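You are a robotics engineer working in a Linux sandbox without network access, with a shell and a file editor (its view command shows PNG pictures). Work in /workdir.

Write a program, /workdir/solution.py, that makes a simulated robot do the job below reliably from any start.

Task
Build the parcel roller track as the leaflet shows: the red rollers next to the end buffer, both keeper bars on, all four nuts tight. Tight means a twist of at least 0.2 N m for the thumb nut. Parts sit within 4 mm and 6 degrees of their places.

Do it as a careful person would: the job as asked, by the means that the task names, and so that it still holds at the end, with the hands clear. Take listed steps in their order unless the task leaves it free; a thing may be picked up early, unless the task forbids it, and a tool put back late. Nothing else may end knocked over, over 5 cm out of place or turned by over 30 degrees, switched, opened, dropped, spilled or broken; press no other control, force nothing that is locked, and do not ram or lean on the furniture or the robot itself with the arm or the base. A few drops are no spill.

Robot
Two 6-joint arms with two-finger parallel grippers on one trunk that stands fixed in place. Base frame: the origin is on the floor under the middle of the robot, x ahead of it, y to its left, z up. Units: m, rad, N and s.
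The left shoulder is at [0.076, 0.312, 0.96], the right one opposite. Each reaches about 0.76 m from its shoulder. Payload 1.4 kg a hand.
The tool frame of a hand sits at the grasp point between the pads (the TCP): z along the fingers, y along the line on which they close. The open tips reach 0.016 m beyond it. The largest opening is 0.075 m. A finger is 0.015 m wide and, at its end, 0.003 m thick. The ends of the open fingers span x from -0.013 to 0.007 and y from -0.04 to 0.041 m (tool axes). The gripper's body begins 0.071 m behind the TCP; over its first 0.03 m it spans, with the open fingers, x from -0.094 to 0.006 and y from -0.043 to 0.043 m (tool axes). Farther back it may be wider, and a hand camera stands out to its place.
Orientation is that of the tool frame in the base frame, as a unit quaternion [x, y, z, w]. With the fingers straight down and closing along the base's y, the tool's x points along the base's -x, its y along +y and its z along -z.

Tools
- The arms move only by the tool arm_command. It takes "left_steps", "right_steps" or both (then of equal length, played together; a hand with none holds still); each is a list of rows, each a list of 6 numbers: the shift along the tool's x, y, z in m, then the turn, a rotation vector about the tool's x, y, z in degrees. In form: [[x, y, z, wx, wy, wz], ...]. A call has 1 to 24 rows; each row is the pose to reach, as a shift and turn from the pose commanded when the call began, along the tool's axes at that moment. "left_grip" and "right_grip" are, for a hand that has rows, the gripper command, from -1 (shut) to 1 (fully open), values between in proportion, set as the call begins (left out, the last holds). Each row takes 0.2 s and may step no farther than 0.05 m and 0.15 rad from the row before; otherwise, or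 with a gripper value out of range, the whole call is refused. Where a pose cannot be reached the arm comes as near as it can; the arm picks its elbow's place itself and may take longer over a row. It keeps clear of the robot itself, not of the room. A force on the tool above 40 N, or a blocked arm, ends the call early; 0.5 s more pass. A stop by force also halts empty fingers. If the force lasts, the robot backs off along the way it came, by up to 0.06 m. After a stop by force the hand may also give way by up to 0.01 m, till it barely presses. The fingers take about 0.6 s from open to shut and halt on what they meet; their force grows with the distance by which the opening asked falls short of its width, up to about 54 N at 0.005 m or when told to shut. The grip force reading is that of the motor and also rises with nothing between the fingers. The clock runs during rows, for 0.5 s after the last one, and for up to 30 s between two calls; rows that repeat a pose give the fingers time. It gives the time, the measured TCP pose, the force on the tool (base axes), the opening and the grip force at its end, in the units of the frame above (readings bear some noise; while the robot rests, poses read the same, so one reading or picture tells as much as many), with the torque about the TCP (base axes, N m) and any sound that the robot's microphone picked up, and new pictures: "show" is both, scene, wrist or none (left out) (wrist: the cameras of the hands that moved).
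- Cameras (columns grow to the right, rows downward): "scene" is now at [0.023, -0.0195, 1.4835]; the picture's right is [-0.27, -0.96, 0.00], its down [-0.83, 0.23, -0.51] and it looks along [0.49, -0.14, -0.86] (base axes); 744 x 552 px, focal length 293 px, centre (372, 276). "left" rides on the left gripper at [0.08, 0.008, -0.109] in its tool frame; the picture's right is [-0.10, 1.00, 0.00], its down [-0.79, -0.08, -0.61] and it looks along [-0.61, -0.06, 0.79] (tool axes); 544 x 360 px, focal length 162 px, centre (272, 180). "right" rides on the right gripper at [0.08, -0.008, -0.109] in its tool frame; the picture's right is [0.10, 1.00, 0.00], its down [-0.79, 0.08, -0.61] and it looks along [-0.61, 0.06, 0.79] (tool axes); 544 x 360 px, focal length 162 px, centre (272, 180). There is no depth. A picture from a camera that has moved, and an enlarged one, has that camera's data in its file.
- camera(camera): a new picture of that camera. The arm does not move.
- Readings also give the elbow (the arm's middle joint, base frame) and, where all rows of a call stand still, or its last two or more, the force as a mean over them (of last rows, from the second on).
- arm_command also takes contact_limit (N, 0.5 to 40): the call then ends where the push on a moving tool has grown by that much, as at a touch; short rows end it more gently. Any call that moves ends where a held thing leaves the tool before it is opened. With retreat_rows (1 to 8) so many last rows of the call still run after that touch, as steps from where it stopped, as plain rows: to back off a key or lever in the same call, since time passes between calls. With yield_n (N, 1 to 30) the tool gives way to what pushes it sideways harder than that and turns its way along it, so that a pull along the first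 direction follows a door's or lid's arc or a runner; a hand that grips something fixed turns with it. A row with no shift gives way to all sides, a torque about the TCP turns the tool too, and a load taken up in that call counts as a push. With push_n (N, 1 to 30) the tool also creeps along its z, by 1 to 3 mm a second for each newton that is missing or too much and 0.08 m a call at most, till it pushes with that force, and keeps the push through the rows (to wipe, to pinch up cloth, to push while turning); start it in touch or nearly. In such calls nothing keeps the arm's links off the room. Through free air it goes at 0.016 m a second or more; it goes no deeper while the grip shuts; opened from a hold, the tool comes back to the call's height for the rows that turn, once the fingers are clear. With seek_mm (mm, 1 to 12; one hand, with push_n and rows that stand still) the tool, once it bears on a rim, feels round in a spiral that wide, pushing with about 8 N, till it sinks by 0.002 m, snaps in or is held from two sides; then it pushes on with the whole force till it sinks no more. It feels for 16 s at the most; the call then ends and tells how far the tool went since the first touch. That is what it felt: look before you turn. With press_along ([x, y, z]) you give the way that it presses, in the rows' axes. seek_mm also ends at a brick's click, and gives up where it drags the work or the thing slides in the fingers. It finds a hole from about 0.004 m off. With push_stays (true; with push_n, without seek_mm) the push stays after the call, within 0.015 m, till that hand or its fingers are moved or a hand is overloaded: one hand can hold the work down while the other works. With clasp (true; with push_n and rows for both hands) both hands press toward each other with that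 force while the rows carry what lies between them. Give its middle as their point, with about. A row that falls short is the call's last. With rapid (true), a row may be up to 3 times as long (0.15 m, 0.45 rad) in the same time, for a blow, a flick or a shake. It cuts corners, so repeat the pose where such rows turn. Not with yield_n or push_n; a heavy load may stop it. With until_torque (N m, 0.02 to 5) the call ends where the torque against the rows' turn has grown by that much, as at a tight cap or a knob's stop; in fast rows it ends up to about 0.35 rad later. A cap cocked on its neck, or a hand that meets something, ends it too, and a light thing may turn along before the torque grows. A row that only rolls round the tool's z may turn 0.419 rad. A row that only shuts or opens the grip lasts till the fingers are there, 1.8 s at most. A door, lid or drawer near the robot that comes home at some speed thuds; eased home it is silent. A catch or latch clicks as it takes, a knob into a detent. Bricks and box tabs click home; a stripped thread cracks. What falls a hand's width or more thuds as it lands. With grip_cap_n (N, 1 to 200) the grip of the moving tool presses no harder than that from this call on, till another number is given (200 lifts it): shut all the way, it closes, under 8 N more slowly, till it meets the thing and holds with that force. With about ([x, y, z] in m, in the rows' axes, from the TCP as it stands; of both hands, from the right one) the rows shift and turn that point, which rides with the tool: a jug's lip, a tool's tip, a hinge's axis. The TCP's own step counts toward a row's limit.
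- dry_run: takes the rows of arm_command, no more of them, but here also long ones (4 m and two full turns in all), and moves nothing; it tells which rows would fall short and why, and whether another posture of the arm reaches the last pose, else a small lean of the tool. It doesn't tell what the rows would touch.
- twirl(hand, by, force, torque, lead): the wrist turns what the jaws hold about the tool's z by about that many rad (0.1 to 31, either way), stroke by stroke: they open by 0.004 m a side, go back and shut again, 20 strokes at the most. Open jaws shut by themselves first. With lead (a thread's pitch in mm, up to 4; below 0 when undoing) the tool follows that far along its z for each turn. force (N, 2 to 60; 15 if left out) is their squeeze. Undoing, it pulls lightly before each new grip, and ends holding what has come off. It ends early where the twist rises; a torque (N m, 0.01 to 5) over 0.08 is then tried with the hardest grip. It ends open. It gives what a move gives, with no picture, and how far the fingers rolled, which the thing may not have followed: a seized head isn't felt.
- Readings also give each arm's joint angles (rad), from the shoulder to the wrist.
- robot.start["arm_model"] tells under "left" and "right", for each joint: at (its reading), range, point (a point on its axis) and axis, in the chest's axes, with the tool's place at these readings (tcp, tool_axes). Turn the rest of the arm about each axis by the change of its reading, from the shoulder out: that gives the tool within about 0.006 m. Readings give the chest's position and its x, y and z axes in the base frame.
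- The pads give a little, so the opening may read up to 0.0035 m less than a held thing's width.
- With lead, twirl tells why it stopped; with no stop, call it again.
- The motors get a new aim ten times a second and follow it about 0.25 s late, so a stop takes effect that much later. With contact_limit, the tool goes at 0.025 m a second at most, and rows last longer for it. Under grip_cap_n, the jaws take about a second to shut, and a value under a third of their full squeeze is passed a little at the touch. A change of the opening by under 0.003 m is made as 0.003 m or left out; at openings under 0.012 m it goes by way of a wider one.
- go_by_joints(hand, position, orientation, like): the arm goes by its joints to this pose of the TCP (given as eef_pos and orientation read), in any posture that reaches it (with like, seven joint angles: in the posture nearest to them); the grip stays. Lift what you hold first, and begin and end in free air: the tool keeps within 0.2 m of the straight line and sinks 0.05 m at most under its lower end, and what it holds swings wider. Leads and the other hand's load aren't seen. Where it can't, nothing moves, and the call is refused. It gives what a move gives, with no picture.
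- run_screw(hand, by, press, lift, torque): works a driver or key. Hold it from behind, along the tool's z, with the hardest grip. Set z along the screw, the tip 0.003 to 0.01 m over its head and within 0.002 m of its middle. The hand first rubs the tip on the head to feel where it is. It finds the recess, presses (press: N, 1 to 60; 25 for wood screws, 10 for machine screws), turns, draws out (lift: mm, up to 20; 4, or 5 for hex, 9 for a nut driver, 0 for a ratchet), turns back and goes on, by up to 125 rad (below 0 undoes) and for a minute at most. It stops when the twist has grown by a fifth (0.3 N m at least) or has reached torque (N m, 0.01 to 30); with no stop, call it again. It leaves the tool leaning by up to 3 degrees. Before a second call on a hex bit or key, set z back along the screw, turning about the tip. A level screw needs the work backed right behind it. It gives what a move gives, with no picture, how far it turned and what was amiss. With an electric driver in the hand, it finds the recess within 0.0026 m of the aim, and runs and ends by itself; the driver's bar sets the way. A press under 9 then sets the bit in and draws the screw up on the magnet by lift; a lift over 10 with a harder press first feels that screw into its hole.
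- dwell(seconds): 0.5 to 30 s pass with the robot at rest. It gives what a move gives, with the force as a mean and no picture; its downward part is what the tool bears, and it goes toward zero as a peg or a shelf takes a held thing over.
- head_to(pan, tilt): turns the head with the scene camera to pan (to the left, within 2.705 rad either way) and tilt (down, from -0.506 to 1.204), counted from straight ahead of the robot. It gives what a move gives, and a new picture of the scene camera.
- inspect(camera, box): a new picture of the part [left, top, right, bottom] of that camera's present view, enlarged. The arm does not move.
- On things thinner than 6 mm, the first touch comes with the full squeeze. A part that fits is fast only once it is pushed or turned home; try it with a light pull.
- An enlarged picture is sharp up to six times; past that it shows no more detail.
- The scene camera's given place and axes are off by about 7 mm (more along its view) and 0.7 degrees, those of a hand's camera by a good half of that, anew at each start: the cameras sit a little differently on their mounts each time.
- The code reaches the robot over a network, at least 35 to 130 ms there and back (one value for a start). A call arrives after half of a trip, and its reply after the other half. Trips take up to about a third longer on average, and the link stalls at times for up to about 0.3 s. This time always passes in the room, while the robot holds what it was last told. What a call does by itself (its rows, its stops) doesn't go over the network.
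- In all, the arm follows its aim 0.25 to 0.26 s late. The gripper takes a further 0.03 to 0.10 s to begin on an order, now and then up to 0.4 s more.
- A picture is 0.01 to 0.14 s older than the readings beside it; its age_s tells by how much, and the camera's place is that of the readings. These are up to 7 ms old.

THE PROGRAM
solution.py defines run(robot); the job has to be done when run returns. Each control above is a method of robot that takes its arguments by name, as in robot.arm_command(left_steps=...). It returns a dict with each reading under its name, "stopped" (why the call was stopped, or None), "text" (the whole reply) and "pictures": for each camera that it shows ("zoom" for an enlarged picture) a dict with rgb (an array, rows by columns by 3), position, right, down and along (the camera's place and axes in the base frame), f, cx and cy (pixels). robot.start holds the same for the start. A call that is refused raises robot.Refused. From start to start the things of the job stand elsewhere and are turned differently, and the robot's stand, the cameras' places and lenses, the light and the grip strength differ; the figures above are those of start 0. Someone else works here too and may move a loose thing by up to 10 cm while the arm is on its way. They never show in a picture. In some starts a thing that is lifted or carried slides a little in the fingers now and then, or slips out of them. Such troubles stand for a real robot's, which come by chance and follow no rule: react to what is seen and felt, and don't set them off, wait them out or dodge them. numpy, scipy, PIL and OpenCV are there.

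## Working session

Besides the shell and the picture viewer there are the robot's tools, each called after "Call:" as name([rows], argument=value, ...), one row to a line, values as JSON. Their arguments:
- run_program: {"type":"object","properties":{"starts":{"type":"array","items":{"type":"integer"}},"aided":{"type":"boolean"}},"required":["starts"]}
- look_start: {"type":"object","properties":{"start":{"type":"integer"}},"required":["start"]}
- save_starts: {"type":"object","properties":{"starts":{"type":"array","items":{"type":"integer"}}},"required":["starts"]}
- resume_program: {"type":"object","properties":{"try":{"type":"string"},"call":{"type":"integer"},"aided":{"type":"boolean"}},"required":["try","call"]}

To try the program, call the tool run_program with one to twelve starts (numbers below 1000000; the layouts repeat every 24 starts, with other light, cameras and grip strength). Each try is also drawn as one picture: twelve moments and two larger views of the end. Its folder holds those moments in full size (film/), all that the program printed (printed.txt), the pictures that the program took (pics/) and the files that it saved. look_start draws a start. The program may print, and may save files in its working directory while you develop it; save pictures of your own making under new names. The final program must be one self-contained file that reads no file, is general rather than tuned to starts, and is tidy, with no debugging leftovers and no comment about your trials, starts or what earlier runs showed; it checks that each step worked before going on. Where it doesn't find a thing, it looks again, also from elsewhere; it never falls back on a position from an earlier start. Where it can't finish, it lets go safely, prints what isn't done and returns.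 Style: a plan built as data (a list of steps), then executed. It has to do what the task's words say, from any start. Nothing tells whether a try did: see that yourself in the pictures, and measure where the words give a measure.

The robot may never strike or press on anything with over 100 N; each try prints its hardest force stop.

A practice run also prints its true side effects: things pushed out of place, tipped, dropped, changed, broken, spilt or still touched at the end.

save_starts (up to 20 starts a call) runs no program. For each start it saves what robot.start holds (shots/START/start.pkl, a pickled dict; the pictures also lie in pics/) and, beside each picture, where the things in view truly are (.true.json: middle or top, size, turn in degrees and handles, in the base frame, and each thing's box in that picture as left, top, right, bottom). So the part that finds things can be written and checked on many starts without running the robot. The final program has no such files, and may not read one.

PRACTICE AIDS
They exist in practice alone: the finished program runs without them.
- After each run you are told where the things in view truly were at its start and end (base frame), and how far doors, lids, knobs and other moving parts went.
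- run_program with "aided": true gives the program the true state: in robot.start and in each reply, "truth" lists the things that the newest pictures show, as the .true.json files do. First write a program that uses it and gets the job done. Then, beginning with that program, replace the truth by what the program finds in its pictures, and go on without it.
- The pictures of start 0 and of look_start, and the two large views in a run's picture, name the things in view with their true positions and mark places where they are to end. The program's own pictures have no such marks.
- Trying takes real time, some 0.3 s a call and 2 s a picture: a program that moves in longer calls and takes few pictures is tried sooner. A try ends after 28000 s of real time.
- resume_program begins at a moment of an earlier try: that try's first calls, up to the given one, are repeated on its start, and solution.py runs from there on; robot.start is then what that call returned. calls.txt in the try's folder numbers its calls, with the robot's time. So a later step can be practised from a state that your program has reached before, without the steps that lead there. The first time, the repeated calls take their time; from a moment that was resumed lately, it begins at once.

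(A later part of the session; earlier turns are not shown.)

```bash
cd /workdir/dev; ls -la; wc -l p*.py x0.py; cat mk.sh; cat x0.py; cat e14.py
```

```text
total 812
drwxr-xr-x 4 agent agent   4096 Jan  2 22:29 .
drwxr-xr-x 7 agent agent   4096 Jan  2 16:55 ..
-rw-r--r-- 1 agent agent  32404 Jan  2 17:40 an1.pkl
-rw-r--r-- 1 agent agent   1126 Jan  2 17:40 an1.py
-rw-r--r-- 1 agent agent   1329 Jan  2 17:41 an2.py
-rw-r--r-- 1 agent agent   3136 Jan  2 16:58 base0.py
drwxr-xr-x 2 agent agent   4096 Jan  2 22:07 builds
-rw-r--r-- 1 agent agent   1381 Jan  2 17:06 cal1.py
-rw-r--r-- 1 agent agent   5617 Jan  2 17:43 cal2.pkl
-rw-r--r-- 1 agent agent   4288 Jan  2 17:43 cal2.py
-rw-r--r-- 1 agent agent   2583 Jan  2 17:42 cal3.py
-rw-r--r-- 1 agent agent   5639 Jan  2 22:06 cal4.pkl
-rw-r--r-- 1 agent agent   4204 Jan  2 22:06 cal4.py
-rw-r--r-- 1 agent agent   1621 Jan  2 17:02 col.py
-rw-r--r-- 1 agent agent    193 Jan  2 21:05 dry.py
-rw-r--r-- 1 agent agent   1304 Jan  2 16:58 e1.py
-rw-r--r-- 1 agent agent   1564 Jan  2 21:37 e10.py
-rw-r--r-- 1 agent agent    236 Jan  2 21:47 e11.py
-rw-r--r-- 1 agent agent   1517 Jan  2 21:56 e12.py
-rw-r--r-- 1 agent agent    680 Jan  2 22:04 e13.py
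-rw-r--r-- 1 agent agent    413 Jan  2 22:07 e14.py
-rw-r--r-- 1 agent agent   2199 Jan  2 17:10 e2.py
-rw-r--r-- 1 agent agent    771 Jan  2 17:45 e3.py
-rw-r--r-- 1 agent agent    384 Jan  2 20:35 e4.py
-rw-r--r-- 1 agent agent    500 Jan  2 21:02 e5.py
-rw-r--r-- 1 agent agent   1577 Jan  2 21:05 e6.py
-rw-r--r-- 1 agent agent   1663 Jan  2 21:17 e7.py
-rw-r--r-- 1 agent agent    299 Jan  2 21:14 e8.py
-rw-r--r-- 1 agent agent   1473 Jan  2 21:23 e9.py
-rw-r--r-- 1 agent agent   1544 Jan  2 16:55 kin0.py
-rw-r--r-- 1 agent agent   1275 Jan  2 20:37 lib.py
-rw-r--r-- 1 agent agent 438072 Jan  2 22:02 looks_all.pkl
-rwxr-xr-x 1 agent agent    516 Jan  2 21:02 mk.sh
-rw-r--r-- 1 agent agent   2809 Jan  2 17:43 models0.py
-rw-r--r-- 1 agent agent    983 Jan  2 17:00 mont.py
drwxr-xr-x 2 agent agent   4096 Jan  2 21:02 old
-rw-r--r-- 1 agent agent   1461 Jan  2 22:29 p1_geom.py
-rw-r--r-- 1 agent agent   8576 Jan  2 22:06 p2_shape.py
-rw-r--r-- 1 agent agent   3894 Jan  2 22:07 p3_parts.py
-rw-r--r-- 1 agent agent  12473 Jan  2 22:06 p4_see.py
-rw-r--r-- 1 agent agent   3253 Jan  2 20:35 p5_arm.py
-rw-r--r-- 1 agent agent   6709 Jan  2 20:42 p6_robot.py
-rw-r--r-- 1 agent agent  15244 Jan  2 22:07 p7_scene.py
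-rw-r--r-- 1 agent agent  10131 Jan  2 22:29 p8_moves.py
-rw-r--r-- 1 agent agent  20230 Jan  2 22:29 p9_job.py
-rw-r--r-- 1 agent agent   2261 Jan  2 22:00 replay.py
-rw-r--r-- 1 agent agent    764 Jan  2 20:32 t_a.py
-rw-r--r-- 1 agent agent   1083 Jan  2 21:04 t_b.py
-rw-r--r-- 1 agent agent    793 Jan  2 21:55 t_c.py
-rw-r--r-- 1 agent agent   1094 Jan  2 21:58 t_d.py
-rw-r--r-- 1 agent agent   1756 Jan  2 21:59 t_e.py
-rw-r--r-- 1 agent agent   1637 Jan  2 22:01 t_f.py
-rw-r--r-- 1 agent agent   2101 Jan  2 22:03 t_g.py
-rw-r--r-- 1 agent agent    937 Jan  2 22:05 t_h.py
-rw-r--r-- 1 agent agent    667 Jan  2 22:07 t_i.py
-rw-r--r-- 1 agent agent   1114 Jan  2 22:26 t_j.py
-rw-r--r-- 1 agent agent   1622 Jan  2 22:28 t_k.py
-rw-r--r-- 1 agent agent    496 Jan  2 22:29 t_l.py
-rw-r--r-- 1 agent agent   1051 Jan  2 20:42 t_plan.py
-rw-r--r-- 1 agent agent   1156 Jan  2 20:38 t_survey.py
-rw-r--r-- 1 agent agent  40280 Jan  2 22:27 worlds.pkl
-rw-r--r-- 1 agent agent   2263 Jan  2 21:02 x0.py
   70 p1_geom.py
  159 p2_shape.py
  108 p3_parts.py
  239 p4_see.py
   60 p5_arm.py
  143 p6_robot.py
  270 p7_scene.py
  200 p8_moves.py
  370 p9_job.py
   37 x0.py
 1656 total
#!/bin/bash
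# mk.sh [experiment.py [state.pkl]]: builds ../solution.py
cd /workdir/dev
if [ -n "$1" ]; then cat p[0-9]*.py x0.py $1 > ../solution.py; else cat p[0-9]*.py > ../solution.py; fi
if [ -n "$2" ]; then python3 -c "
import base64,zlib
print('RESUME=%r'%base64.b64encode(zlib.compress(open('$2','rb').read())).decode())" >> ../solution.py; fi
python3 -c "import ast;ast.parse(open('/workdir/solution.py').read())"
mkdir -p builds; cp ../solution.py builds/after_$(ls ../runs | cut -c1-3 | sort | tail -1).py


# ---- development aids
import pickle as _pk, base64 as _b64, zlib as _z
np.set_printoptions(precision=4,suppress=True,linewidth=170)
RESUME=None
class Logged:
    def __init__(s,robot):
        s._r=robot; s.start=robot.start; s.Refused=robot.Refused; s.log=[]; s.state=None; s.base=0
        if RESUME:
            s.state=_pk.loads(_z.decompress(_b64.b64decode(RESUME))); s.now=robot.start; s.start=s.state['start']; s.base=s.state['call']
    def __getattr__(s,name):
        def f(**k):
            r=getattr(s._r,name)(**k); s.log.append(dict(name=name,args=k,reply=r)); return r
        return f
    def save(s): _pk.dump(dict(start=s._r.start,log=s.log),open('log.pkl','wb'))
def light(r):
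    r=dict(r); r['pictures']={k:{a:b for a,b in v.items() if a!='rgb'} for k,v in r.get('pictures',{}).items()}; return r
def plain(o): return {k:v for k,v in vars(o).items() if isinstance(v,(np.ndarray,int,float,bool,str,np.number,np.bool_))}
def state_of(j):
    r=j.body.robot; s=j.scene; nodes=[s.table]+j.hands+s.parts
    return dict(start=light(r.start),call=r.base+len(r.log),reply=light(j.body.reply),greens=j.body.greens,hands=[(plain(h),h.camera.local,[f.local for f in h.fingers]) for h in j.hands],
        scene=plain(s),job=plain(j),table=s.table.local,eye=s.eye.local,parts=[(p.kind,nodes.index(p.parent),p.local,{j.hands.index(h):G for h,G in getattr(p,'grips',{}).items()}) for p in s.parts])
def mark(j,name):
    st=state_of(j); _pk.dump(st,open(f"state_{st['call']}.pkl",'wb')); print('MARK',name,'call',st['call'])
def make(robot):
    j=Job(robot); st=robot.state
    if st:
        s=j.scene; j.body.greens=st['greens']; j.body.reply=st['reply']; vars(s).update(st['scene']); vars(j).update(st['job']); s.table.local=st['table']; s.eye=Thing('camera',st['eye'])
        for h,(v,c,fs) in zip(j.hands,st['hands']):
            vars(h).update(v); h.camera.local=c
            for f,l in zip(h.fingers,fs): f.local=l
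        s.parts=[Thing(p[0],np.eye(4)) for p in st['parts']]; nodes=[s.table]+j.hands+s.parts
        for t,(k,i,l,g) in zip(s.parts,st['parts']): t.parent,t.local,t.grips=nodes[i],l,{j.hands[h]:G for h,G in g.items()}
    return j
U=np.r_[[1000]*3,[180/np.pi]*3]
def fmt(g): return ' '.join('%5.1f'%v for v in g*U[:len(g)])
def run(robot):
    robot=Logged(robot)
    try:
        j=make(robot); s=j.scene
        for h in j.hands: h.calibrated=False; h.error_cov=h.error_cov+np.diag(Hand.SPREAD**2)*0.3
        for k in (2,3,0):
            try: j.nut(k)
            except Trouble as t: print('TROUBLE',t); break
            mark(j,'nut%d'%k)
        else:
            j.park(j.hands); mark(j,'nuts')
    finally:
        robot.save()
```

```bash
cd /workdir/dev; cat p1_geom.py p2_shape.py p3_parts.py
```

```text
from itertools import product

import cv2
import numpy as np
from scipy.spatial.transform import Rotation

MM = 0.001
DEG = np.pi / 180
EX, EY, EZ = np.eye(3)
HANDS = ("left", "right")


# ---------------------------------------------------------------- rigid motions (4 x 4 matrices)

def unit(v):
    v = np.asarray(v, float)
    return v / np.maximum(np.linalg.norm(v, axis=-1, keepdims=True), 1e-12)


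def turn(rotvec):
    return Rotation.from_rotvec(rotvec).as_matrix()


def turn_of(R):
    return Rotation.from_matrix(R[:3, :3]).as_rotvec()


def pose(p=(0, 0, 0), R=np.eye(3)):
    T = np.eye(4)
    T[:3, :3], T[:3, 3] = R[:3, :3], p
    return T


def flat_pose(p, yaw):
    return pose(p, turn(EZ * yaw))


def inv(T):
    return pose(-T[:3, :3].T @ T[:3, 3], T[:3, :3].T)


def apply(T, points):
    return np.asarray(points, float) @ T[:3, :3].T + T[:3, 3]


def shifted(T, shift):
    return pose(T[:3, 3] + shift, T)


def nudged(T, step):
    """T shifted by step[:3] and turned about its own origin by step[3:], both in the outer axes."""
    return pose(T[:3, 3] + step[:3], turn(step[3:]) @ T[:3, :3])


def gap(A, B):
    """The step that takes pose A to pose B."""
    return np.r_[B[:3, 3] - A[:3, 3], turn_of(B[:3, :3] @ A[:3, :3].T)]


def yaw_of(T):
    return np.arctan2(T[1, 0], T[0, 0])


def wrap(angle, period=2 * np.pi):
    return (angle + period / 2) % period - period / 2


def length(v):
    return float(np.linalg.norm(v))


# ---------------------------------------------------------------- shapes

TABLE, BLUE, YELLOW, WOOD, RED, STEEL, BLACK, HOLE, HAND, NOT_HAND = range(10)


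class Shape:
    """A rigid thing made of convex blocks and round pieces, with points along its edges (sizes given in mm)."""

    SPACING = 1.5 * MM
    FACES = 10

    def __init__(self, ribbed=False):
        self.ribbed = ribbed        # its round pieces have no clean outline
        self.planes, self.block_colours, self.rounds, self.holes = [], [], [], []
        self.points, self.tangents, self.corners = [], [], []

    def line(self, a, b):
        n = max(1, int(length(b - a) / self.SPACING))
        self.points.append(a + np.outer((np.arange(n) + 0.5) / n, b - a))
        self.tangents.append(np.tile(unit(b - a), (n, 1)))

    def circle(self, centre, axis, radius):
        e1 = unit(np.cross(axis, EX if abs(axis[0]) < 0.9 else EY))
        e2 = np.cross(axis, e1)
        a = np.linspace(0, 2 * np.pi, max(24, int(radius * 2 * np.pi / MM)), endpoint=False)[:, None]
        self.points.append(centre + radius * (np.cos(a) * e1 + np.sin(a) * e2))
        self.tangents.append(np.cos(a) * e2 - np.sin(a) * e1)

    def block(self, colour, near, far, edges_above=-np.inf):
        """The convex body between two matching polygons; edges that lie wholly below edges_above are not used."""
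        near, far = np.array(near, float) * MM, np.array(far, float) * MM
        n, middle = len(near), (near.mean(0) + far.mean(0)) / 2
        faces = [near[:3], far[:3]] + [np.array([near[i], near[(i + 1) % n], far[i]]) for i in range(n)]
        planes = []
        for a, b, c in faces:
            normal = unit(np.cross(b - a, c - a))
            normal *= np.sign(normal @ (a - middle))
            planes.append(np.r_[normal, normal @ a])
        self.planes.append(planes + planes[:1] * (self.FACES - len(planes)))
        self.block_colours.append(colour)
        self.corners += [near, far]
        for i in range(n):
            for a, b in ((near[i], near[i - 1]), (far[i], far[i - 1]), (near[i], far[i])):
                if max(a[2], b[2]) > edges_above * MM:
                    self.line(a, b)

    def wall(self, colour, outline, y, edges_above=-np.inf):
        """An outline in x and z, drawn out from y[0] to y[1]."""
        self.block(colour, *([(x, side, z) for x, z in outline] for side in y), edges_above)

    def box(self, colour, x, y, z, edges_above=-np.inf):
        self.wall(colour, [(x[0], z[0]), (x[1], z[0]), (x[1], z[1]), (x[0], z[1])], y, edges_above)

    def round(self, colour, a, b, radius, end_radius=None, rims=(True, True)):
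        a, b = np.array(a, float) * MM, np.array(b, float) * MM
        radii = radius * MM, (end_radius or radius) * MM
        self.rounds.append((a, b, *radii, colour))
        self.corners += [np.array([p + s * max(radii) for p in (a, b) for s in (-1, 1)])]
        for centre, r, wanted in zip((a, b), radii, rims):
            if wanted:
                self.circle(centre, unit(b - a), r)

    def hole(self, centre, radius):
        """The mouth of a hole along z."""
        self.holes.append((np.array(centre, float) * MM, radius * MM))
        self.circle(self.holes[-1][0], EZ, radius * MM)

    def done(self):
        self.planes = np.array(self.planes).reshape(-1, self.FACES, 4)
        self.block_colours = np.array(self.block_colours, int)
        self.points, self.tangents = np.vstack(self.points), np.vstack(self.tangents)
        corners = np.vstack(self.corners)
        self.low, self.high = corners.min(0), corners.max(0)
        return self

    def edges(self, eye):
        """Points and tangents of all edges, with the outlines of the round pieces as seen from eye."""
        points, tangents = [self.points], [self.tangents]
        for a, b, r0, r1, _ in () if self.ribbed else self.rounds:
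            axis = unit(b - a)
            out = eye - a - axis * ((eye - a) @ axis)
            along = (eye - a) @ axis / length(b - a)
            cos = (r0 + (r1 - r0) * along) / max(length(out), 1e-9)
            n = int(length(b - a) / self.SPACING)
            if abs(cos) < 1 and n:
                for side in (-1, 1):
                    radial = unit(out) * cos + side * np.cross(axis, unit(out)) * np.sqrt(1 - cos ** 2)
                    p, q = a + r0 * radial, b + r1 * radial
                    points.append(p + np.outer((np.arange(n) + 0.5) / n, q - p))
                    tangents.append(np.tile(unit(q - p), (n, 1)))
        return np.vstack(points), np.vstack(tangents)

    def cast(self, eye, rays):
        """Where the rays from eye first meet the shape: distance, colour and normal."""
        depth, colour, normal = np.full(len(rays), np.inf), np.zeros(len(rays), int), np.zeros((len(rays), 3))
        safe = np.where(np.abs(rays) < 1e-9, 1e-9, rays)
        t0, t1 = (self.low - eye) / safe, (self.high - eye) / safe
        near = np.flatnonzero(np.maximum(np.minimum(t0, t1).max(1), 0) <= np.maximum(t0, t1).min(1) + 1e-6)
        if not len(near):
            return depth, colour, normal
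        d, rows = rays[near], np.arange(len(near))

        def keep(t, c, n):
            better = t < depth[near]
            i = near[better]
            depth[i], colour[i], normal[i] = t[better], np.broadcast_to(c, t.shape)[better], n[better]

        if len(self.planes):
            normals = self.planes[..., :3].transpose(1, 0, 2)
            room = (self.planes[..., 3] - self.planes[..., :3] @ eye).T[:, None, :].astype(np.float32)
            speed = (d @ normals.transpose(0, 2, 1)).astype(np.float32)
            t = room / np.where(np.abs(speed) < 1e-9, 1e-9, speed)
            entries = np.where(speed <= -1e-9, t, -np.inf)
            enter, leave = entries.max(0), np.where(speed > -1e-9, t, np.inf).min(0)
            enter = np.where((enter < leave) & (enter > 0), enter, np.inf)
            block = enter.argmin(1)
            keep(enter[rows, block], self.block_colours[block], normals[entries[:, rows, block].argmax(0), block])
        for a, b, r0, r1, c in self.rounds:
            axis, size, o = unit(b - a), length(b - a), eye - a
            slope, oa, da = (r1 - r0) / size, o @ axis, d @ axis
            oc, dc, r = o - oa * axis, d - np.outer(da, axis), r0 + slope * oa
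            qa, qb, qc = (dc ** 2).sum(1) - (slope * da) ** 2, dc @ oc - r * slope * da, oc @ oc - r ** 2
            disc = qb ** 2 - qa * qc
            t = (-qb - np.sqrt(np.maximum(disc, 0))) / np.where(np.abs(qa) < 1e-12, 1e-12, qa)
            h = oa + t * da
            keep(np.where((disc > 0) & (t > 0) & (h >= 0) & (h <= size), t, np.inf), c,
                 unit(unit(oc + t[:, None] * dc) - slope * axis))
            if not 0 <= oa <= size:
                level, radius, facing = (0, r0, -axis) if oa < 0 else (size, r1, axis)
                t = (level - oa) / np.where(np.abs(da) < 1e-9, 1e-9, da)
                inside = np.linalg.norm(oc + t[:, None] * dc, axis=1) < radius
                keep(np.where(inside & (t > 0), t, np.inf), c, np.tile(facing, (len(d), 1)))
        hit = near[np.isfinite(depth[near])]
        for centre, radius in self.holes:
            spot = eye + rays[hit] * depth[hit, None] - centre
            colour[hit[(np.hypot(spot[:, 0], spot[:, 1]) < radius) & (np.abs(spot[:, 2]) < 0.2 * MM)]] = HOLE
        return depth, colour, normal

    def distance(self, points):
        """About how far each point is outside the shape (below 0: inside)."""
        best = np.full(len(points), np.inf)
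        if len(self.planes):
            best = (self.planes[..., :3] @ points.T - self.planes[..., 3:]).max(1).min(0)
        for a, b, r0, r1, _ in self.rounds:
            along = (points - a) @ unit(b - a)
            out = np.linalg.norm(points - a - np.outer(along, unit(b - a)), axis=1) - max(r0, r1)
            best = np.minimum(best, np.maximum(out, np.maximum(-along, along - length(b - a))))
        return best

    def comb(self, colour, x, y, z, slots, slot_width, slot_floor, bevel):
        """A rail along x with bevelled slots across its top."""
        self.box(colour, x, y, (z[0], slot_floor), z[0])
        ends = [x[0]] + [s + side * slot_width / 2 for s in slots for side in (-1, 1)] + [x[1]]
        for a, b in zip(ends[::2], ends[1::2]):
            rise = [(b, z[1])] if b == x[1] else [(b, z[1] - bevel[1]), (b - bevel[0], z[1])]
            fall = [(a, z[1])] if a == x[0] else [(a + bevel[0], z[1]), (a, z[1] - bevel[1])]
            self.wall(colour, [(a, slot_floor), (b, slot_floor)] + rise + fall, y, slot_floor)


# ---------------------------------------------------------------- the kit (sizes in mm)

SLOTS = -171.5 + 45 * np.arange(8)          # along the frame, towards the end buffer
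STUDS = (-201, 173)
RAIL_Y, RAIL_TOP, SLOT_FLOOR, AXLE_Z, STUD_TOP = 75, 45, 36, 40, 74
PIN_X, PIN_Y, PIN_TOP, TIE_TOP = 201.3, 35, 58, 30
TIES = ((-214, -189, 18), (-26.5, -1.5, 18), (188.5, 214, TIE_TOP))
RACK_SLOTS, RACK_AXLE_Z = 45 * (np.arange(4) - 1.5), 24.7
BAR_HOLE = 187


def frame_shape():
    s = Shape()
    for side in (-1, 1):
        y = side * RAIL_Y
        s.comb(BLUE, (-214, 214), (y - 8, y + 8), (4, RAIL_TOP), SLOTS, 9, SLOT_FLOOR, (2, 2))
        for x in STUDS:
            s.round(STEEL, (x, y, RAIL_TOP), (x, y, STUD_TOP - 0.5), 2.9, rims=(False, False))
        s.round(STEEL, (PIN_X, side * PIN_Y, TIE_TOP), (PIN_X, side * PIN_Y, PIN_TOP - 1), 4, rims=(False, False))
    for *x, top in TIES:
        s.box(BLUE, x, (8 - RAIL_Y, RAIL_Y - 8), (4, top), 4)
    return s.done()


def rack_shape():
    s = Shape()
    s.box(WOOD, (-84, 84), (-69, 69), (0, 6), 0)
    for y in ((-83, -69), (69, 83)):
        s.comb(WOOD, (-84, 84), y, (0, 28), RACK_SLOTS, 10, 20.7, (1.5, 1.5))
    return s.done()


def roller_shape(colour):
    s = Shape()
    s.round(colour, (0, -61.2, 0), (0, 61.2, 0), 14.1)
    for side in (-1, 1):
        s.round(BLACK, (0, side * 61.2, 0), (0, side * 64.6, 0), 14.1, 12.7, rims=(False, True))
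        s.round(STEEL, (0, side * 64.6, 0), (0, side * 81.7, 0), 3.8, rims=(False, True))
    return s.done()


def bar_shape():
    s = Shape()
    s.box(YELLOW, (-198, 198), (-8, 8), (-8, 8))
    for x in (-BAR_HOLE, BAR_HOLE):
        s.hole((x, 0, 8), 3.5)
    return s.done()


def buffer_shape():
    s = Shape()
    s.box(BLACK, (-11, 11), (-50, 50), (-25, 25))
    for y in (-PIN_Y, PIN_Y):
        s.hole((0, y, 25), 4.5)
    return s.done()


def nut_shape():
    s = Shape(ribbed=True)
    s.round(BLACK, (0, 0, -3.9), (0, 0, 9), 13.1)
    s.round(YELLOW, (0, 0, -9), (0, 0, -3.9), 9.2, rims=(True, False))
    s.hole((0, 0, 9), 3.3)
    return s.done()


# A finger of a shut hand, in the tool's axes: at each z, its span in x and in y.
FINGER = np.array([(16, 6.5, -4.8, 0.1, 2.8), (2.9, 6.3, -16.4, 0.05, 5.2), (-11.2, 6.7, -29, 0.9, 7.6),
                   (-27.2, 6.5, -44.6, 2.2, 14.35), (-47.1, 6.4, -54, 2.2, 22.7), (-66.5, 5.4, -52.1, 3.3, 29)])


def finger_shape(side):
    sections = [[(x, side * y, z) for x, y in ((near, pad), (far, pad), (far, back), (near, back))]
                for z, near, far, pad, back in FINGER]
    s = Shape()
    for a, b in zip(sections, sections[1:]):
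        s.block(HAND, a, b)
    return s.done()


def gripper_shape():
    s = Shape()
    s.box(HAND, (-96, 8), (-50, 50), (-101, -64))
    s.round(HAND, (-44, 0, -101), (-44, 0, -210), 40)
    return s.done()


def finger_skin():
    points = []
    for z in np.r_[16:-12:-4, -16:-66:-8]:
        near, far, pad, back = (np.interp(-z, -FINGER[:, 0], column) for column in FINGER.T[1:])
        points += [(x, y, z) for x in np.linspace(near, far, 8) for y in (pad, back)]
    return np.array(points) * MM


def hand_skin(opening):
    """Points all over the parts of a hand that come near the work: fingers, gripper and camera."""
    finger = FINGER_SKIN + EY * opening / 2
    return np.vstack([finger, finger * (1, -1, 1), GRIPPER_SKIN])


FINGER_SKIN = finger_skin()
GRIPPER_SKIN = MM * np.array([(x, y, -70) for x in range(-96, 9, 13) for y in range(-45, 46, 15)]
                             + [(x, y, z) for x, z in ((96, -97), (80, -109), (110, -115)) for y in range(-30, 31, 10)])
SHAPES = {"frame": frame_shape(), "rack": rack_shape(), "steel": roller_shape(STEEL), "red": roller_shape(RED),
          "bar": bar_shape(), "buffer": buffer_shape(), "nut": nut_shape(), "hand": gripper_shape()}
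FINGERS = {side: finger_shape(side) for side in (-1, 1)}
```

```bash
cd /workdir/dev; cat p4_see.py p5_arm.py p6_robot.py
```

```text
# ---------------------------------------------------------------- pictures and the fit of shapes to them

class Thing:
    """Something with a pose T, and mostly a shape. It moves with its parent: the table, a rack, the frame or a hand."""

    def __init__(self, kind, T, parent=None, shape=None):
        self.kind, self.shape = kind, shape or SHAPES.get(kind)
        self.parent, self.local, self.grips = None, None, {}
        self.seen, self.sought, self.cov = 0, 0, None
        self.put(T, parent)

    def put(self, T, parent=None):
        self.parent = parent or self.parent
        self.local = inv(self.parent.T) @ T if self.parent else T

    @property
    def T(self):
        return self.parent.T @ self.local if self.parent else self.local

    @property
    def p(self):
        return self.T[:3, 3]

    @property
    def line(self):
        """The thing itself and all that it rides on."""
        return [self] + (self.parent.line if self.parent else [])

    def hold(self, hands):
        """Notes the poses of the hands that grip it, in its own axes."""
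        self.grips = {hand: inv(self.T) @ hand.T for hand in hands}

    def follow(self):
        """Takes the pose that agrees best with where the hands that grip it are now."""
        marks = 0.01 * np.vstack([np.eye(3), -np.eye(3)])
        own = np.vstack([apply(G, marks) for G in self.grips.values()])
        now = np.vstack([apply(hand.T, marks) for hand in self.grips])
        R = Rotation.align_vectors(now - now.mean(0), own - own.mean(0))[0].as_matrix()
        self.put(pose(now.mean(0) - R @ own.mean(0), R))

    @property
    def share(self):
        """The share of its visible edges that the last fit found where they should be."""
        return self.seen / max(self.sought, 1)


def told_pose(shot):
    axes = np.array([shot["right"], shot["down"], shot["along"]], float).T
    return pose(shot["position"], Rotation.from_matrix(axes).as_matrix())


def table_colour(rgb):
    x = rgb[::3, ::3].reshape(-1, 3).astype(float) + 1
    green = (x[:, 1] > 1.12 * x[:, 0]) & (x[:, 1] > 1.04 * x[:, 2]) & (x[:, 1] < 1.35 * x[:, 2]) & (x[:, 1] > 50)
    return np.median(x[green], 0) if green.mean() > 0.02 else None


def likeness(rgb, green):
    """For each colour in the last axis: how much it looks like TABLE, BLUE, ... (0 to 1), judged against the table."""
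    def over(x, edge, width):
        return np.clip((x - edge) / width + 0.5, 0, 1)

    log = np.log((rgb + 4) / (green + 4))
    a, b, light = log[..., 0] - log[..., 1], log[..., 2] - log[..., 1], log.mean(-1)
    blue = over(b - a, 0.3, 0.2)
    red = over(a, 0.72, 0.2)
    yellow = over(-b - a, 0.05, 0.2) * over(-b, 0.3, 0.15)
    wood = over(a - b, 0.3, 0.15) * over(a, 0.22, 0.1) * (1 - yellow) * (1 - red)
    greenish = over(-np.hypot(a, b), -0.15, 0.1)
    table = greenish * over(light, -1.1, 0.3)
    plain = (1 - blue) * (1 - red) * (1 - yellow)
    steel = plain * over(light, -0.8, 0.3) * (1 - 0.7 * table) * (1 - 0.7 * wood)
    black = plain * over(-light, 0.45, 0.25) * (1 - 0.7 * table)
    return np.stack([(table + greenish) / 2, blue, yellow, wood, red, steel, black, over(-light, 0, 0.4),
                     plain * over(-light, 0.4, 0.3), 1 - plain * over(-light, 0.55, 0.3)], -1)


class Picture:
    def __init__(self, shot, camera, green):
        self.camera = camera
        self.rgb = shot["rgb"][..., :3].astype(np.float32)
        self.f, self.centre = shot["f"], np.array([shot["cx"], shot["cy"]], float)
        self.size = np.array(self.rgb.shape[1::-1])
        self.green = green
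        self.blurred = {}

    def project(self, points):
        """Pixels of points that are given in the camera's axes."""
        return self.centre + self.f * points[..., :2] / np.maximum(points[..., 2:], 1e-3)

    def rays(self, pixels):
        pixels = np.asarray(pixels, float)
        return unit(np.concatenate([(pixels - self.centre) / self.f, np.ones_like(pixels[..., :1])], -1))

    def sample(self, pixels, scale):
        if scale not in self.blurred:
            self.blurred[scale] = cv2.GaussianBlur(self.rgb, (0, 0), 0.6 * scale)
        grid = (pixels - 0.5).astype(np.float32)
        return cv2.remap(self.blurred[scale], grid, None, cv2.INTER_LINEAR, borderMode=cv2.BORDER_REPLICATE)

    def place(self, things):
        """The things' shapes with their poses in the camera's axes."""
        view = inv(self.camera.T)
        return [(thing.shape, view @ thing.T) for thing in things]


def cast(placed, rays):
    """First hits of the camera's rays on (shape, pose in the camera's axes) pairs: depth, colour, normal."""
    depth, colour, normal = np.full(len(rays), np.inf), np.full(len(rays), TABLE), np.zeros((len(rays), 3))
    for shape, T in placed:
        t, c, n = shape.cast(inv(T)[:3, 3], rays @ T[:3, :3])
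        better = t < depth
        depth[better], colour[better], normal[better] = t[better], c[better], n[better] @ T[:3, :3].T
    return depth, colour, normal


def visible_edges(picture, placed, wanted, scale, most=400):
    """Edge points of placed[i], i in wanted, that the picture should show, with the colours on their two sides."""
    owner, local, seen_at, across = [], [], [], []
    for i in wanted:
        shape, T = placed[i]
        points, tangents = shape.edges(inv(T)[:3, 3])
        X = apply(T, points)
        pixels = picture.project(X)
        run = picture.project(X + MM * tangents @ T[:3, :3].T) - pixels
        speed = np.linalg.norm(run, axis=1)
        ok = np.flatnonzero((X[:, 2] > 0.02) & (speed > 0.2 * picture.f * MM / np.maximum(X[:, 2], 0.02))
                            & np.all((pixels > 4 * scale) & (pixels < picture.size - 4 * scale), 1))
        steps = np.cumsum(np.minimum(speed[ok] * Shape.SPACING / MM, 3 * scale))
        if len(ok):
            ok = ok[np.unique((steps / max(3 * scale, steps[-1] / (3 * most))).astype(int), return_index=True)[1]]
        owner.append(np.full(len(ok), i))
        local.append(points[ok])
        seen_at.append(X[ok])
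        across.append(unit(run[ok][:, ::-1] * [1, -1]))
    owner, local, X, across = (np.concatenate(v) for v in (owner, local, seen_at, across))
    ok = cast(placed, unit(X))[0] > np.linalg.norm(X, axis=1) - 0.4 * MM
    owner, local, X, across = owner[ok], local[ok], X[ok], across[ok]
    offsets = np.array([-2.2 * scale, -0.1, 0.1, 2.2 * scale])[:, None, None]
    depth, colour, normal = cast(placed, picture.rays(picture.project(X) + offsets * across).reshape(-1, 3))
    depth, colour, normal = depth.reshape(4, -1), colour.reshape(4, -1), normal.reshape(4, -1, 3)
    rise = (normal[3] - normal[0]) @ picture.camera.T[2, :3]
    finger = np.array([shape in FINGERS.values() for shape, _ in placed])[owner]
    plain = (colour[0] == colour[1]) & (colour[2] == colour[3]) & (finger | np.all(colour != HAND, 0))
    crease = ((normal[1] * normal[2]).sum(1) < 0.9) & (np.abs(rise) > 0.5) & (colour[0] != STEEL) & ~finger
    ok = plain & ((colour[0] != colour[3]) | crease)
    colour[(colour != HAND) & finger] = NOT_HAND
    sign = np.where(colour[0] == colour[3], np.sign(rise), 0) + (colour[0] == HOLE) - 1 * (colour[3] == HOLE)
    return owner[ok], local[ok], X[ok], across[ok], colour[0][ok], colour[3][ok], sign[ok]


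def find_edges(picture, pixels, across, before, after, sign, scale, reach):
    """Searches across each expected edge for a step between its two colours. Gives pixels and which were found."""
    reach = np.broadcast_to(reach, len(pixels))[:, None]
    n = int(np.ceil(reach.max() / scale * 2))
    offsets = np.arange(-n - 6, n + 7) * scale / 2
    line = pixels[:, None] + offsets[:, None] * across[:, None]
    side = (across[:, ::-1] * [1, -1])[:, None] * scale
    profile = sum(picture.sample(line + k * side, scale) for k in (-1, 0, 1)) / 3
    like = likeness(profile, picture.green)
    root = np.sqrt(profile + 4)
    step = root[:, 7:-3] - root[:, 3:-7]
    strength = np.where(sign[:, None] == 0, np.linalg.norm(step, axis=2), step.sum(2) * sign[:, None] / 1.73)
    rows = np.arange(len(pixels))
    gate = like[rows, 1:-11, before] * like[rows, 11:-1, after]
    lower, middle, upper = strength[:, :-2], strength[:, 1:-1], strength[:, 2:]
    peak = (middle >= lower) & (middle > upper) & (middle > 0.3) & (gate > 0.2) & (np.abs(offsets[6:-6]) <= reach)
    score = peak * gate * middle / (middle + 1.5) * np.exp(-0.5 * (offsets[6:-6] / (0.7 * reach)) ** 2)
    best = score.argmax(1)
    lower, middle, upper = lower[rows, best], middle[rows, best], upper[rows, best]
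    fine = np.clip((upper - lower) / np.maximum(2 * (2 * middle - lower - upper), 1e-6), -0.5, 0.5)
    return pixels + (offsets[6 + best] + fine * scale / 2)[:, None] * across, score[rows, best] > 0


def fit(pictures, things, doubts, slack, wanted=None):
    """Moves all that is in doubt (things, cameras, what carries them) until the things' edges match the pictures.

    doubts tells how far each may be off, in shifts and turns along its own axes; slack, how far (rad) each round
    searches. Only the edges of the wanted things count (left out: all but the robot); the others just hide.
    """
    free = list(doubts)
    prior = [thing.local for thing in free]
    weight = 1 / np.square(np.concatenate([doubts[thing] for thing in free]))
    wanted = wanted or [thing for thing in things if thing.kind not in ("hand", "finger")]
    indices = [things.index(thing) for thing in wanted]

    def misses(picture, owner, local, found, across, moves):
        stack, camera = np.array([thing.T for thing in things])[owner], picture.camera.T
        points = np.einsum("nij,nj->ni", stack[:, :3, :3], local) + stack[:, :3, 3]
        X = apply(inv(camera), points)
        z = np.maximum(X[:, 2], 1e-3)
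        pull = np.c_[across, -(across * X[:, :2]).sum(1) / z] * (picture.f / z)[:, None] @ camera[:3, :3].T
        J = np.zeros((len(X), len(weight)))
        for k, thing in enumerate(free):
            rows, T = np.flatnonzero(moves[owner, k]), thing.T
            own = pull[rows] @ T[:3, :3] * moves[owner[rows], k, None]
            J[rows, 6 * k:6 * k + 6] = np.c_[own, np.cross(apply(inv(T), points[rows]), own)]
        return ((found - picture.project(X)) * across).sum(1), J

    for angle in slack:
        matches, sought = [], np.zeros(len(things), int)
        for picture in pictures:
            scale = int(np.clip(angle * picture.f / 12, 1, 3))
            owner, local, X, across, *looks = visible_edges(picture, picture.place(things), indices, scale)
            if len(owner):
                reach = np.maximum(3, angle * picture.f * np.clip(0.18 / X[:, 2], 1, 3))
                found, ok = find_edges(picture, picture.project(X), across, *looks, scale, reach)
                moves = np.array([[(f in thing.line) - (f in picture.camera.line) for f in free] for thing in things])
                matches.append((picture, reach[ok], owner[ok], local[ok], found[ok], across[ok], moves))
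                sought += np.bincount(owner, minlength=len(things))
        for narrowing in (0.6, 0.4, 0.25, 0.15, 0.1):
            offs = [inv(thing.local) @ P for thing, P in zip(free, prior)]
            pull = weight * np.concatenate([np.r_[off[:3, 3], turn_of(off)] for off in offs])
            normal, seen = np.diag(weight), np.zeros(len(things), int)
            for picture, reach, *match in matches:
                miss, J = misses(picture, *match)
                width = np.maximum(0.6, narrowing * reach)
                w = 0.1 / width ** 2 / (1 + (miss / width) ** 2) ** 2
                normal += J.T @ (J * w[:, None])
                pull += J.T @ (w * miss)
                seen += np.bincount(match[0][np.abs(miss) < np.maximum(1.5, 0.3 * reach)], minlength=len(things))
            for thing, step in zip(free, np.linalg.solve(normal, pull).reshape(-1, 6)):
                thing.local = thing.local @ pose(step[:3], turn(step[3:]))
    for i in indices:
        things[i].seen, things[i].sought = seen[i], sought[i]
    cov = np.linalg.inv(normal)
    for k, thing in enumerate(free):
        thing.cov = cov[6 * k:6 * k + 6, 6 * k:6 * k + 6]
    return seen.sum() / max(sought.sum(), 1)


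def doubt(shift, angle):
    """Doubt along and about a thing's x, y and z, given in mm and degrees."""
    return np.maximum(np.r_[np.broadcast_to(shift, 3) * MM, np.broadcast_to(angle, 3) * DEG], 1e-6)


def flat_doubt(shift, angle):
    return doubt((shift, shift, 0), (0, 0, angle))


# ---------------------------------------------------------------- an arm's kinematics

def skew(v):
    return np.array([[0, -v[2], v[1]], [v[2], 0, -v[0]], [-v[1], v[0], 0]])


class Chain:
    """Forward and inverse kinematics from the arm model that the robot gives at the start."""

    STRAIGHT = np.array([0, 1, 0, 0, 1, 0]) * np.pi / 2     # the arm points ahead, level

    def __init__(self, start, side):
        model = start["arm_model"][side]
        chest = pose(start["chest position"], np.array(start["chest axes"]).T)
        self.joints = [i for i, (low, high) in enumerate(model["range"]) if high > low]
        self.rest = np.array(model["at"])[self.joints]
        self.low, self.high = np.array(model["range"])[self.joints].T
        self.points = apply(chest, model["point"])[self.joints]
        self.axes = unit(np.array(model["axis"])[self.joints] @ chest[:3, :3].T)
        self.tool = chest @ pose(model["tcp"], Rotation.from_matrix(np.array(model["tool_axes"]).T).as_matrix())
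        self.tool, self.points, self.axes = self.posture(self.STRAIGHT)
        self.rest = self.STRAIGHT
        self.base, self.shoulder, elbow, self.wrist, yaw_point, roll_point = self.points
        self.crossing = np.array([yaw_point[0], self.base[1], roll_point[2]])
        self.sense = np.round((self.axes * [EZ, EY, EY, EY, EZ, EX]).sum(1))
        self.upper, self.lower = (complex(*v[::2]) for v in (elbow - self.shoulder, self.wrist - elbow))

    def posture(self, q):
        """The tool's pose, and each joint's point and axis."""
        R, t, points, axes = np.eye(3), np.zeros(3), [], []
        for point, axis, spin in zip(self.points, self.axes, turn(self.axes * (q - self.rest)[:, None])):
            points.append(R @ point + t)
            axes.append(R @ axis)
            R = R @ spin
            t = points[-1] - R @ point
        return pose(t, R) @ self.tool, np.array(points), np.array(axes)

    def jacobian(self, q):
        T, points, axes = self.posture(q)
        return np.vstack([np.cross(axes, T[:3, 3] - points).T, axes.T])

    def solve(self, T):
        """The joint angles for a tool pose, and the room left (m of reach; 10 degrees of a joint count as 0.03)."""
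        moved = T @ inv(self.tool)
        crossing = apply(moved, self.crossing)
        swing = np.arctan2(*(crossing - self.base)[1::-1])
        R = turn(-EZ * swing) @ moved[:3, :3]
        pitch, roll = np.arctan2(-R[2, 0], R[0, 0]), np.arctan2(-R[1, 2], R[1, 1])
        side = np.arcsin(np.clip(R[1, 0], -1, 1))
        out = length((crossing - self.base)[:2]) - (self.shoulder - self.base)[0]
        span = complex(out, crossing[2] - self.shoulder[2])
        span -= complex(*(self.crossing - self.wrist)[::2]) * np.exp(-1j * pitch)
        a, b = abs(self.upper), abs(self.lower)
        bend = np.arccos(np.clip((abs(span) ** 2 - a * a - b * b) / (2 * a * b), -1, 1))
        lift = np.angle(span / (a + b * np.exp(-1j * bend)))
        shoulder, elbow = np.angle(self.upper) - lift, bend + np.angle(self.lower / self.upper)
        q = self.STRAIGHT + self.sense * [swing, shoulder, elbow, pitch - shoulder - elbow, side, roll]
        return q, min(a + b - abs(span), 0.17 * np.minimum(q - self.low, self.high - q).min())


# ---------------------------------------------------------------- the robot

DOWN = np.diag([-1.0, 1.0, -1.0])


def tool_turn(yaw=0.0, lean=0.0, tip=0.0):
    """Fingers down, leaning away from the camera's side by lean, then tipped sideways about the yawed x."""
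    return turn(EZ * yaw) @ turn(EX * tip) @ turn(-EY * lean) @ DOWN


def between(A, B, share):
    """A pose on the way from A to B, whose yaw never passes behind the arm."""
    a, b = (Rotation.from_matrix(T[:3, :3] @ DOWN).as_euler("ZXY") for T in (A, B))
    R = Rotation.from_euler("ZXY", a + share * (b - a)).as_matrix() @ DOWN
    return pose(A[:3, 3] + share * (B[:3, 3] - A[:3, 3]), R)


class Hand(Thing):
    """An arm's hand: where it is told to be (aim), where it reads (read) and where it truly is (T).

    The error of the reading is learnt from the hand's pictures, by a Kalman filter over the offsets of the six joints,
    the offset of the arm's foot, and a local rest that fades as the hand moves on.
    """

    SPREAD = np.r_[doubt(0, 2)[3:], doubt(0, 2)[3:], doubt(12, 0.8), doubt(1.5, 0.4)]
    WIDEST = 0.075

    def __init__(self, start, side):
        super().__init__("hand", np.eye(4))
        self.side, self.outward = side, 1 if side == "left" else -1
        self.chain = Chain(start, side)
        self.fingers = [Thing("finger", np.eye(4), self, FINGERS[s]) for s in FINGERS]
        self.error, self.error_cov = np.zeros(18), np.diag(self.SPREAD ** 2)
        self.note(start)
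        self.aim, self.last_look, self.aim_known, self.calibrated = self.read, self.read, True, False
        self.camera = Thing("camera", told_pose(start["pictures"][side]), self)

    def note(self, reply):
        side = self.side
        self.read = pose(reply[side + "_eef_pos"], Rotation.from_quat(reply[side + "_orientation"]).as_matrix())
        self.opening = reply[side + "_opening"]
        self.force, self.torque = np.array(reply[side + "_force"]), np.array(reply[side + "_torque"])
        self.local = self.truly(self.read)
        for s, finger in zip(FINGERS, self.fingers):
            finger.local = pose(EY * s * self.opening / 2)

    def effect(self, read):
        """How the error's 18 numbers move the tool at this reading."""
        foot = np.eye(6)
        foot[:3, 3:] = -skew(read[:3, 3] - self.chain.base)
        return np.c_[self.chain.jacobian(self.chain.solve(read)[0]), foot, np.eye(6)]

    def truly(self, read):
        return nudged(read, self.effect(read) @ self.error)

    def reading_for(self, T, rounds=3):
        read = T
        for _ in range(rounds):
            read = nudged(T, -self.effect(read) @ self.error)
        return read

    def room(self, T):
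        return self.chain.solve(self.reading_for(T, 1))[1]

    def learn(self):
        """Takes the pose that a fit has just given the hand into the filter."""
        way = gap(self.last_look, self.read)
        keep = np.r_[np.ones(12), np.full(6, np.exp(-0.15 - length(way[:3]) / 0.1 - length(way[3:]) / 0.5))]
        error = keep * self.error
        cov = self.error_cov * np.outer(keep, keep) + np.diag((1 - keep ** 2) * self.SPREAD ** 2)
        H, axes = self.effect(self.read), np.kron(np.eye(2), self.T[:3, :3])
        found = gap(self.read, self.T)
        gain = cov @ H.T @ np.linalg.inv(H @ cov @ H.T + axes @ self.cov @ axes.T)
        self.error, self.error_cov = error + gain @ (found - H @ error), cov - gain @ H @ cov
        self.error[12:] += found - H @ self.error
        self.last_look = self.read

    def unsure(self):
        """The doubt about the hand's pose, along its own axes."""
        H = np.kron(np.eye(2), self.T[:3, :3].T) @ self.effect(self.read)
        return np.hypot(np.sqrt(np.diag(H @ self.error_cov @ H.T)), doubt(2.5, 0.7))


class Body:
    """The robot's calls, with moves given as lists of poses."""

    def __init__(self, robot):
        self.robot, self.reply = robot, robot.start
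        self.hands = [Hand(robot.start, side) for side in HANDS]
        self.greens = {}

    def call(self, name, **arguments):
        self.reply = getattr(self.robot, name)(**arguments)
        if "left_eef_pos" in self.reply:
            for hand in self.hands:
                hand.note(self.reply)
        return self.reply

    def picture(self, name, camera, box=None):
        """A new picture of a camera, or of a box in its view."""
        if box is None:
            shot = self.call("camera", camera=name)["pictures"][name]
        else:
            shot = self.call("inspect", camera=name, box=[int(edge) for edge in box])["pictures"]["zoom"]
        return self.developed(name, shot, camera)

    def developed(self, name, shot, camera):
        green = table_colour(shot["rgb"])
        if green is not None:
            self.greens[name] = green
        return Picture(shot, camera, self.greens.get(name, np.array([100.0, 130.0, 110.0])))

    def play(self, rows, opening=None, **options):
        """Sends each hand its list of aims, one a row. Tells why the arms stopped early, if they did."""
        count = len(next(iter(rows.values())))
        for first in range(0, count, 24):
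            arguments = dict(options)
            for hand, aims in rows.items():
                steps = [inv(hand.aim) @ aim for aim in aims[first:first + 24]]
                arguments[hand.side + "_steps"] = [np.r_[D[:3, 3], turn_of(D) / DEG].tolist() for D in steps]
                if opening is not None:
                    arguments[hand.side + "_grip"] = 2 * opening / Hand.WIDEST - 1
            stopped = self.call("arm_command", **arguments)["stopped"]
            for hand, aims in rows.items():
                hand.aim = hand.read if stopped else aims[first:first + 24][-1]
                hand.aim_known &= not stopped
            if stopped:
                return stopped
        return None

    def move(self, ways, speed=0.15, rest=0, **options):
        """Takes each hand's aim through its list of poses, in step with the other hand's."""
        rows = {hand: [] for hand in ways}
        ends = [{hand: hand.aim for hand in ways}] + [dict(zip(ways, poses)) for poses in zip(*ways.values())]
        for begin, end in zip(ends, ends[1:]):
            gaps = [gap(between(begin[hand], end[hand], k / 4), between(begin[hand], end[hand], (k + 1) / 4))
                    for hand in ways for k in range(4)]
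            count = int(4 * max(max(length(g[:3]) / (0.2 * speed), length(g[3:]) / 0.14) for g in gaps)) + 1
            for hand in ways:
                rows[hand] += [between(begin[hand], end[hand], (k + 1) / count) for k in range(count)]
        return self.play({hand: aims + aims[-1:] * rest for hand, aims in rows.items()}, **options)
```

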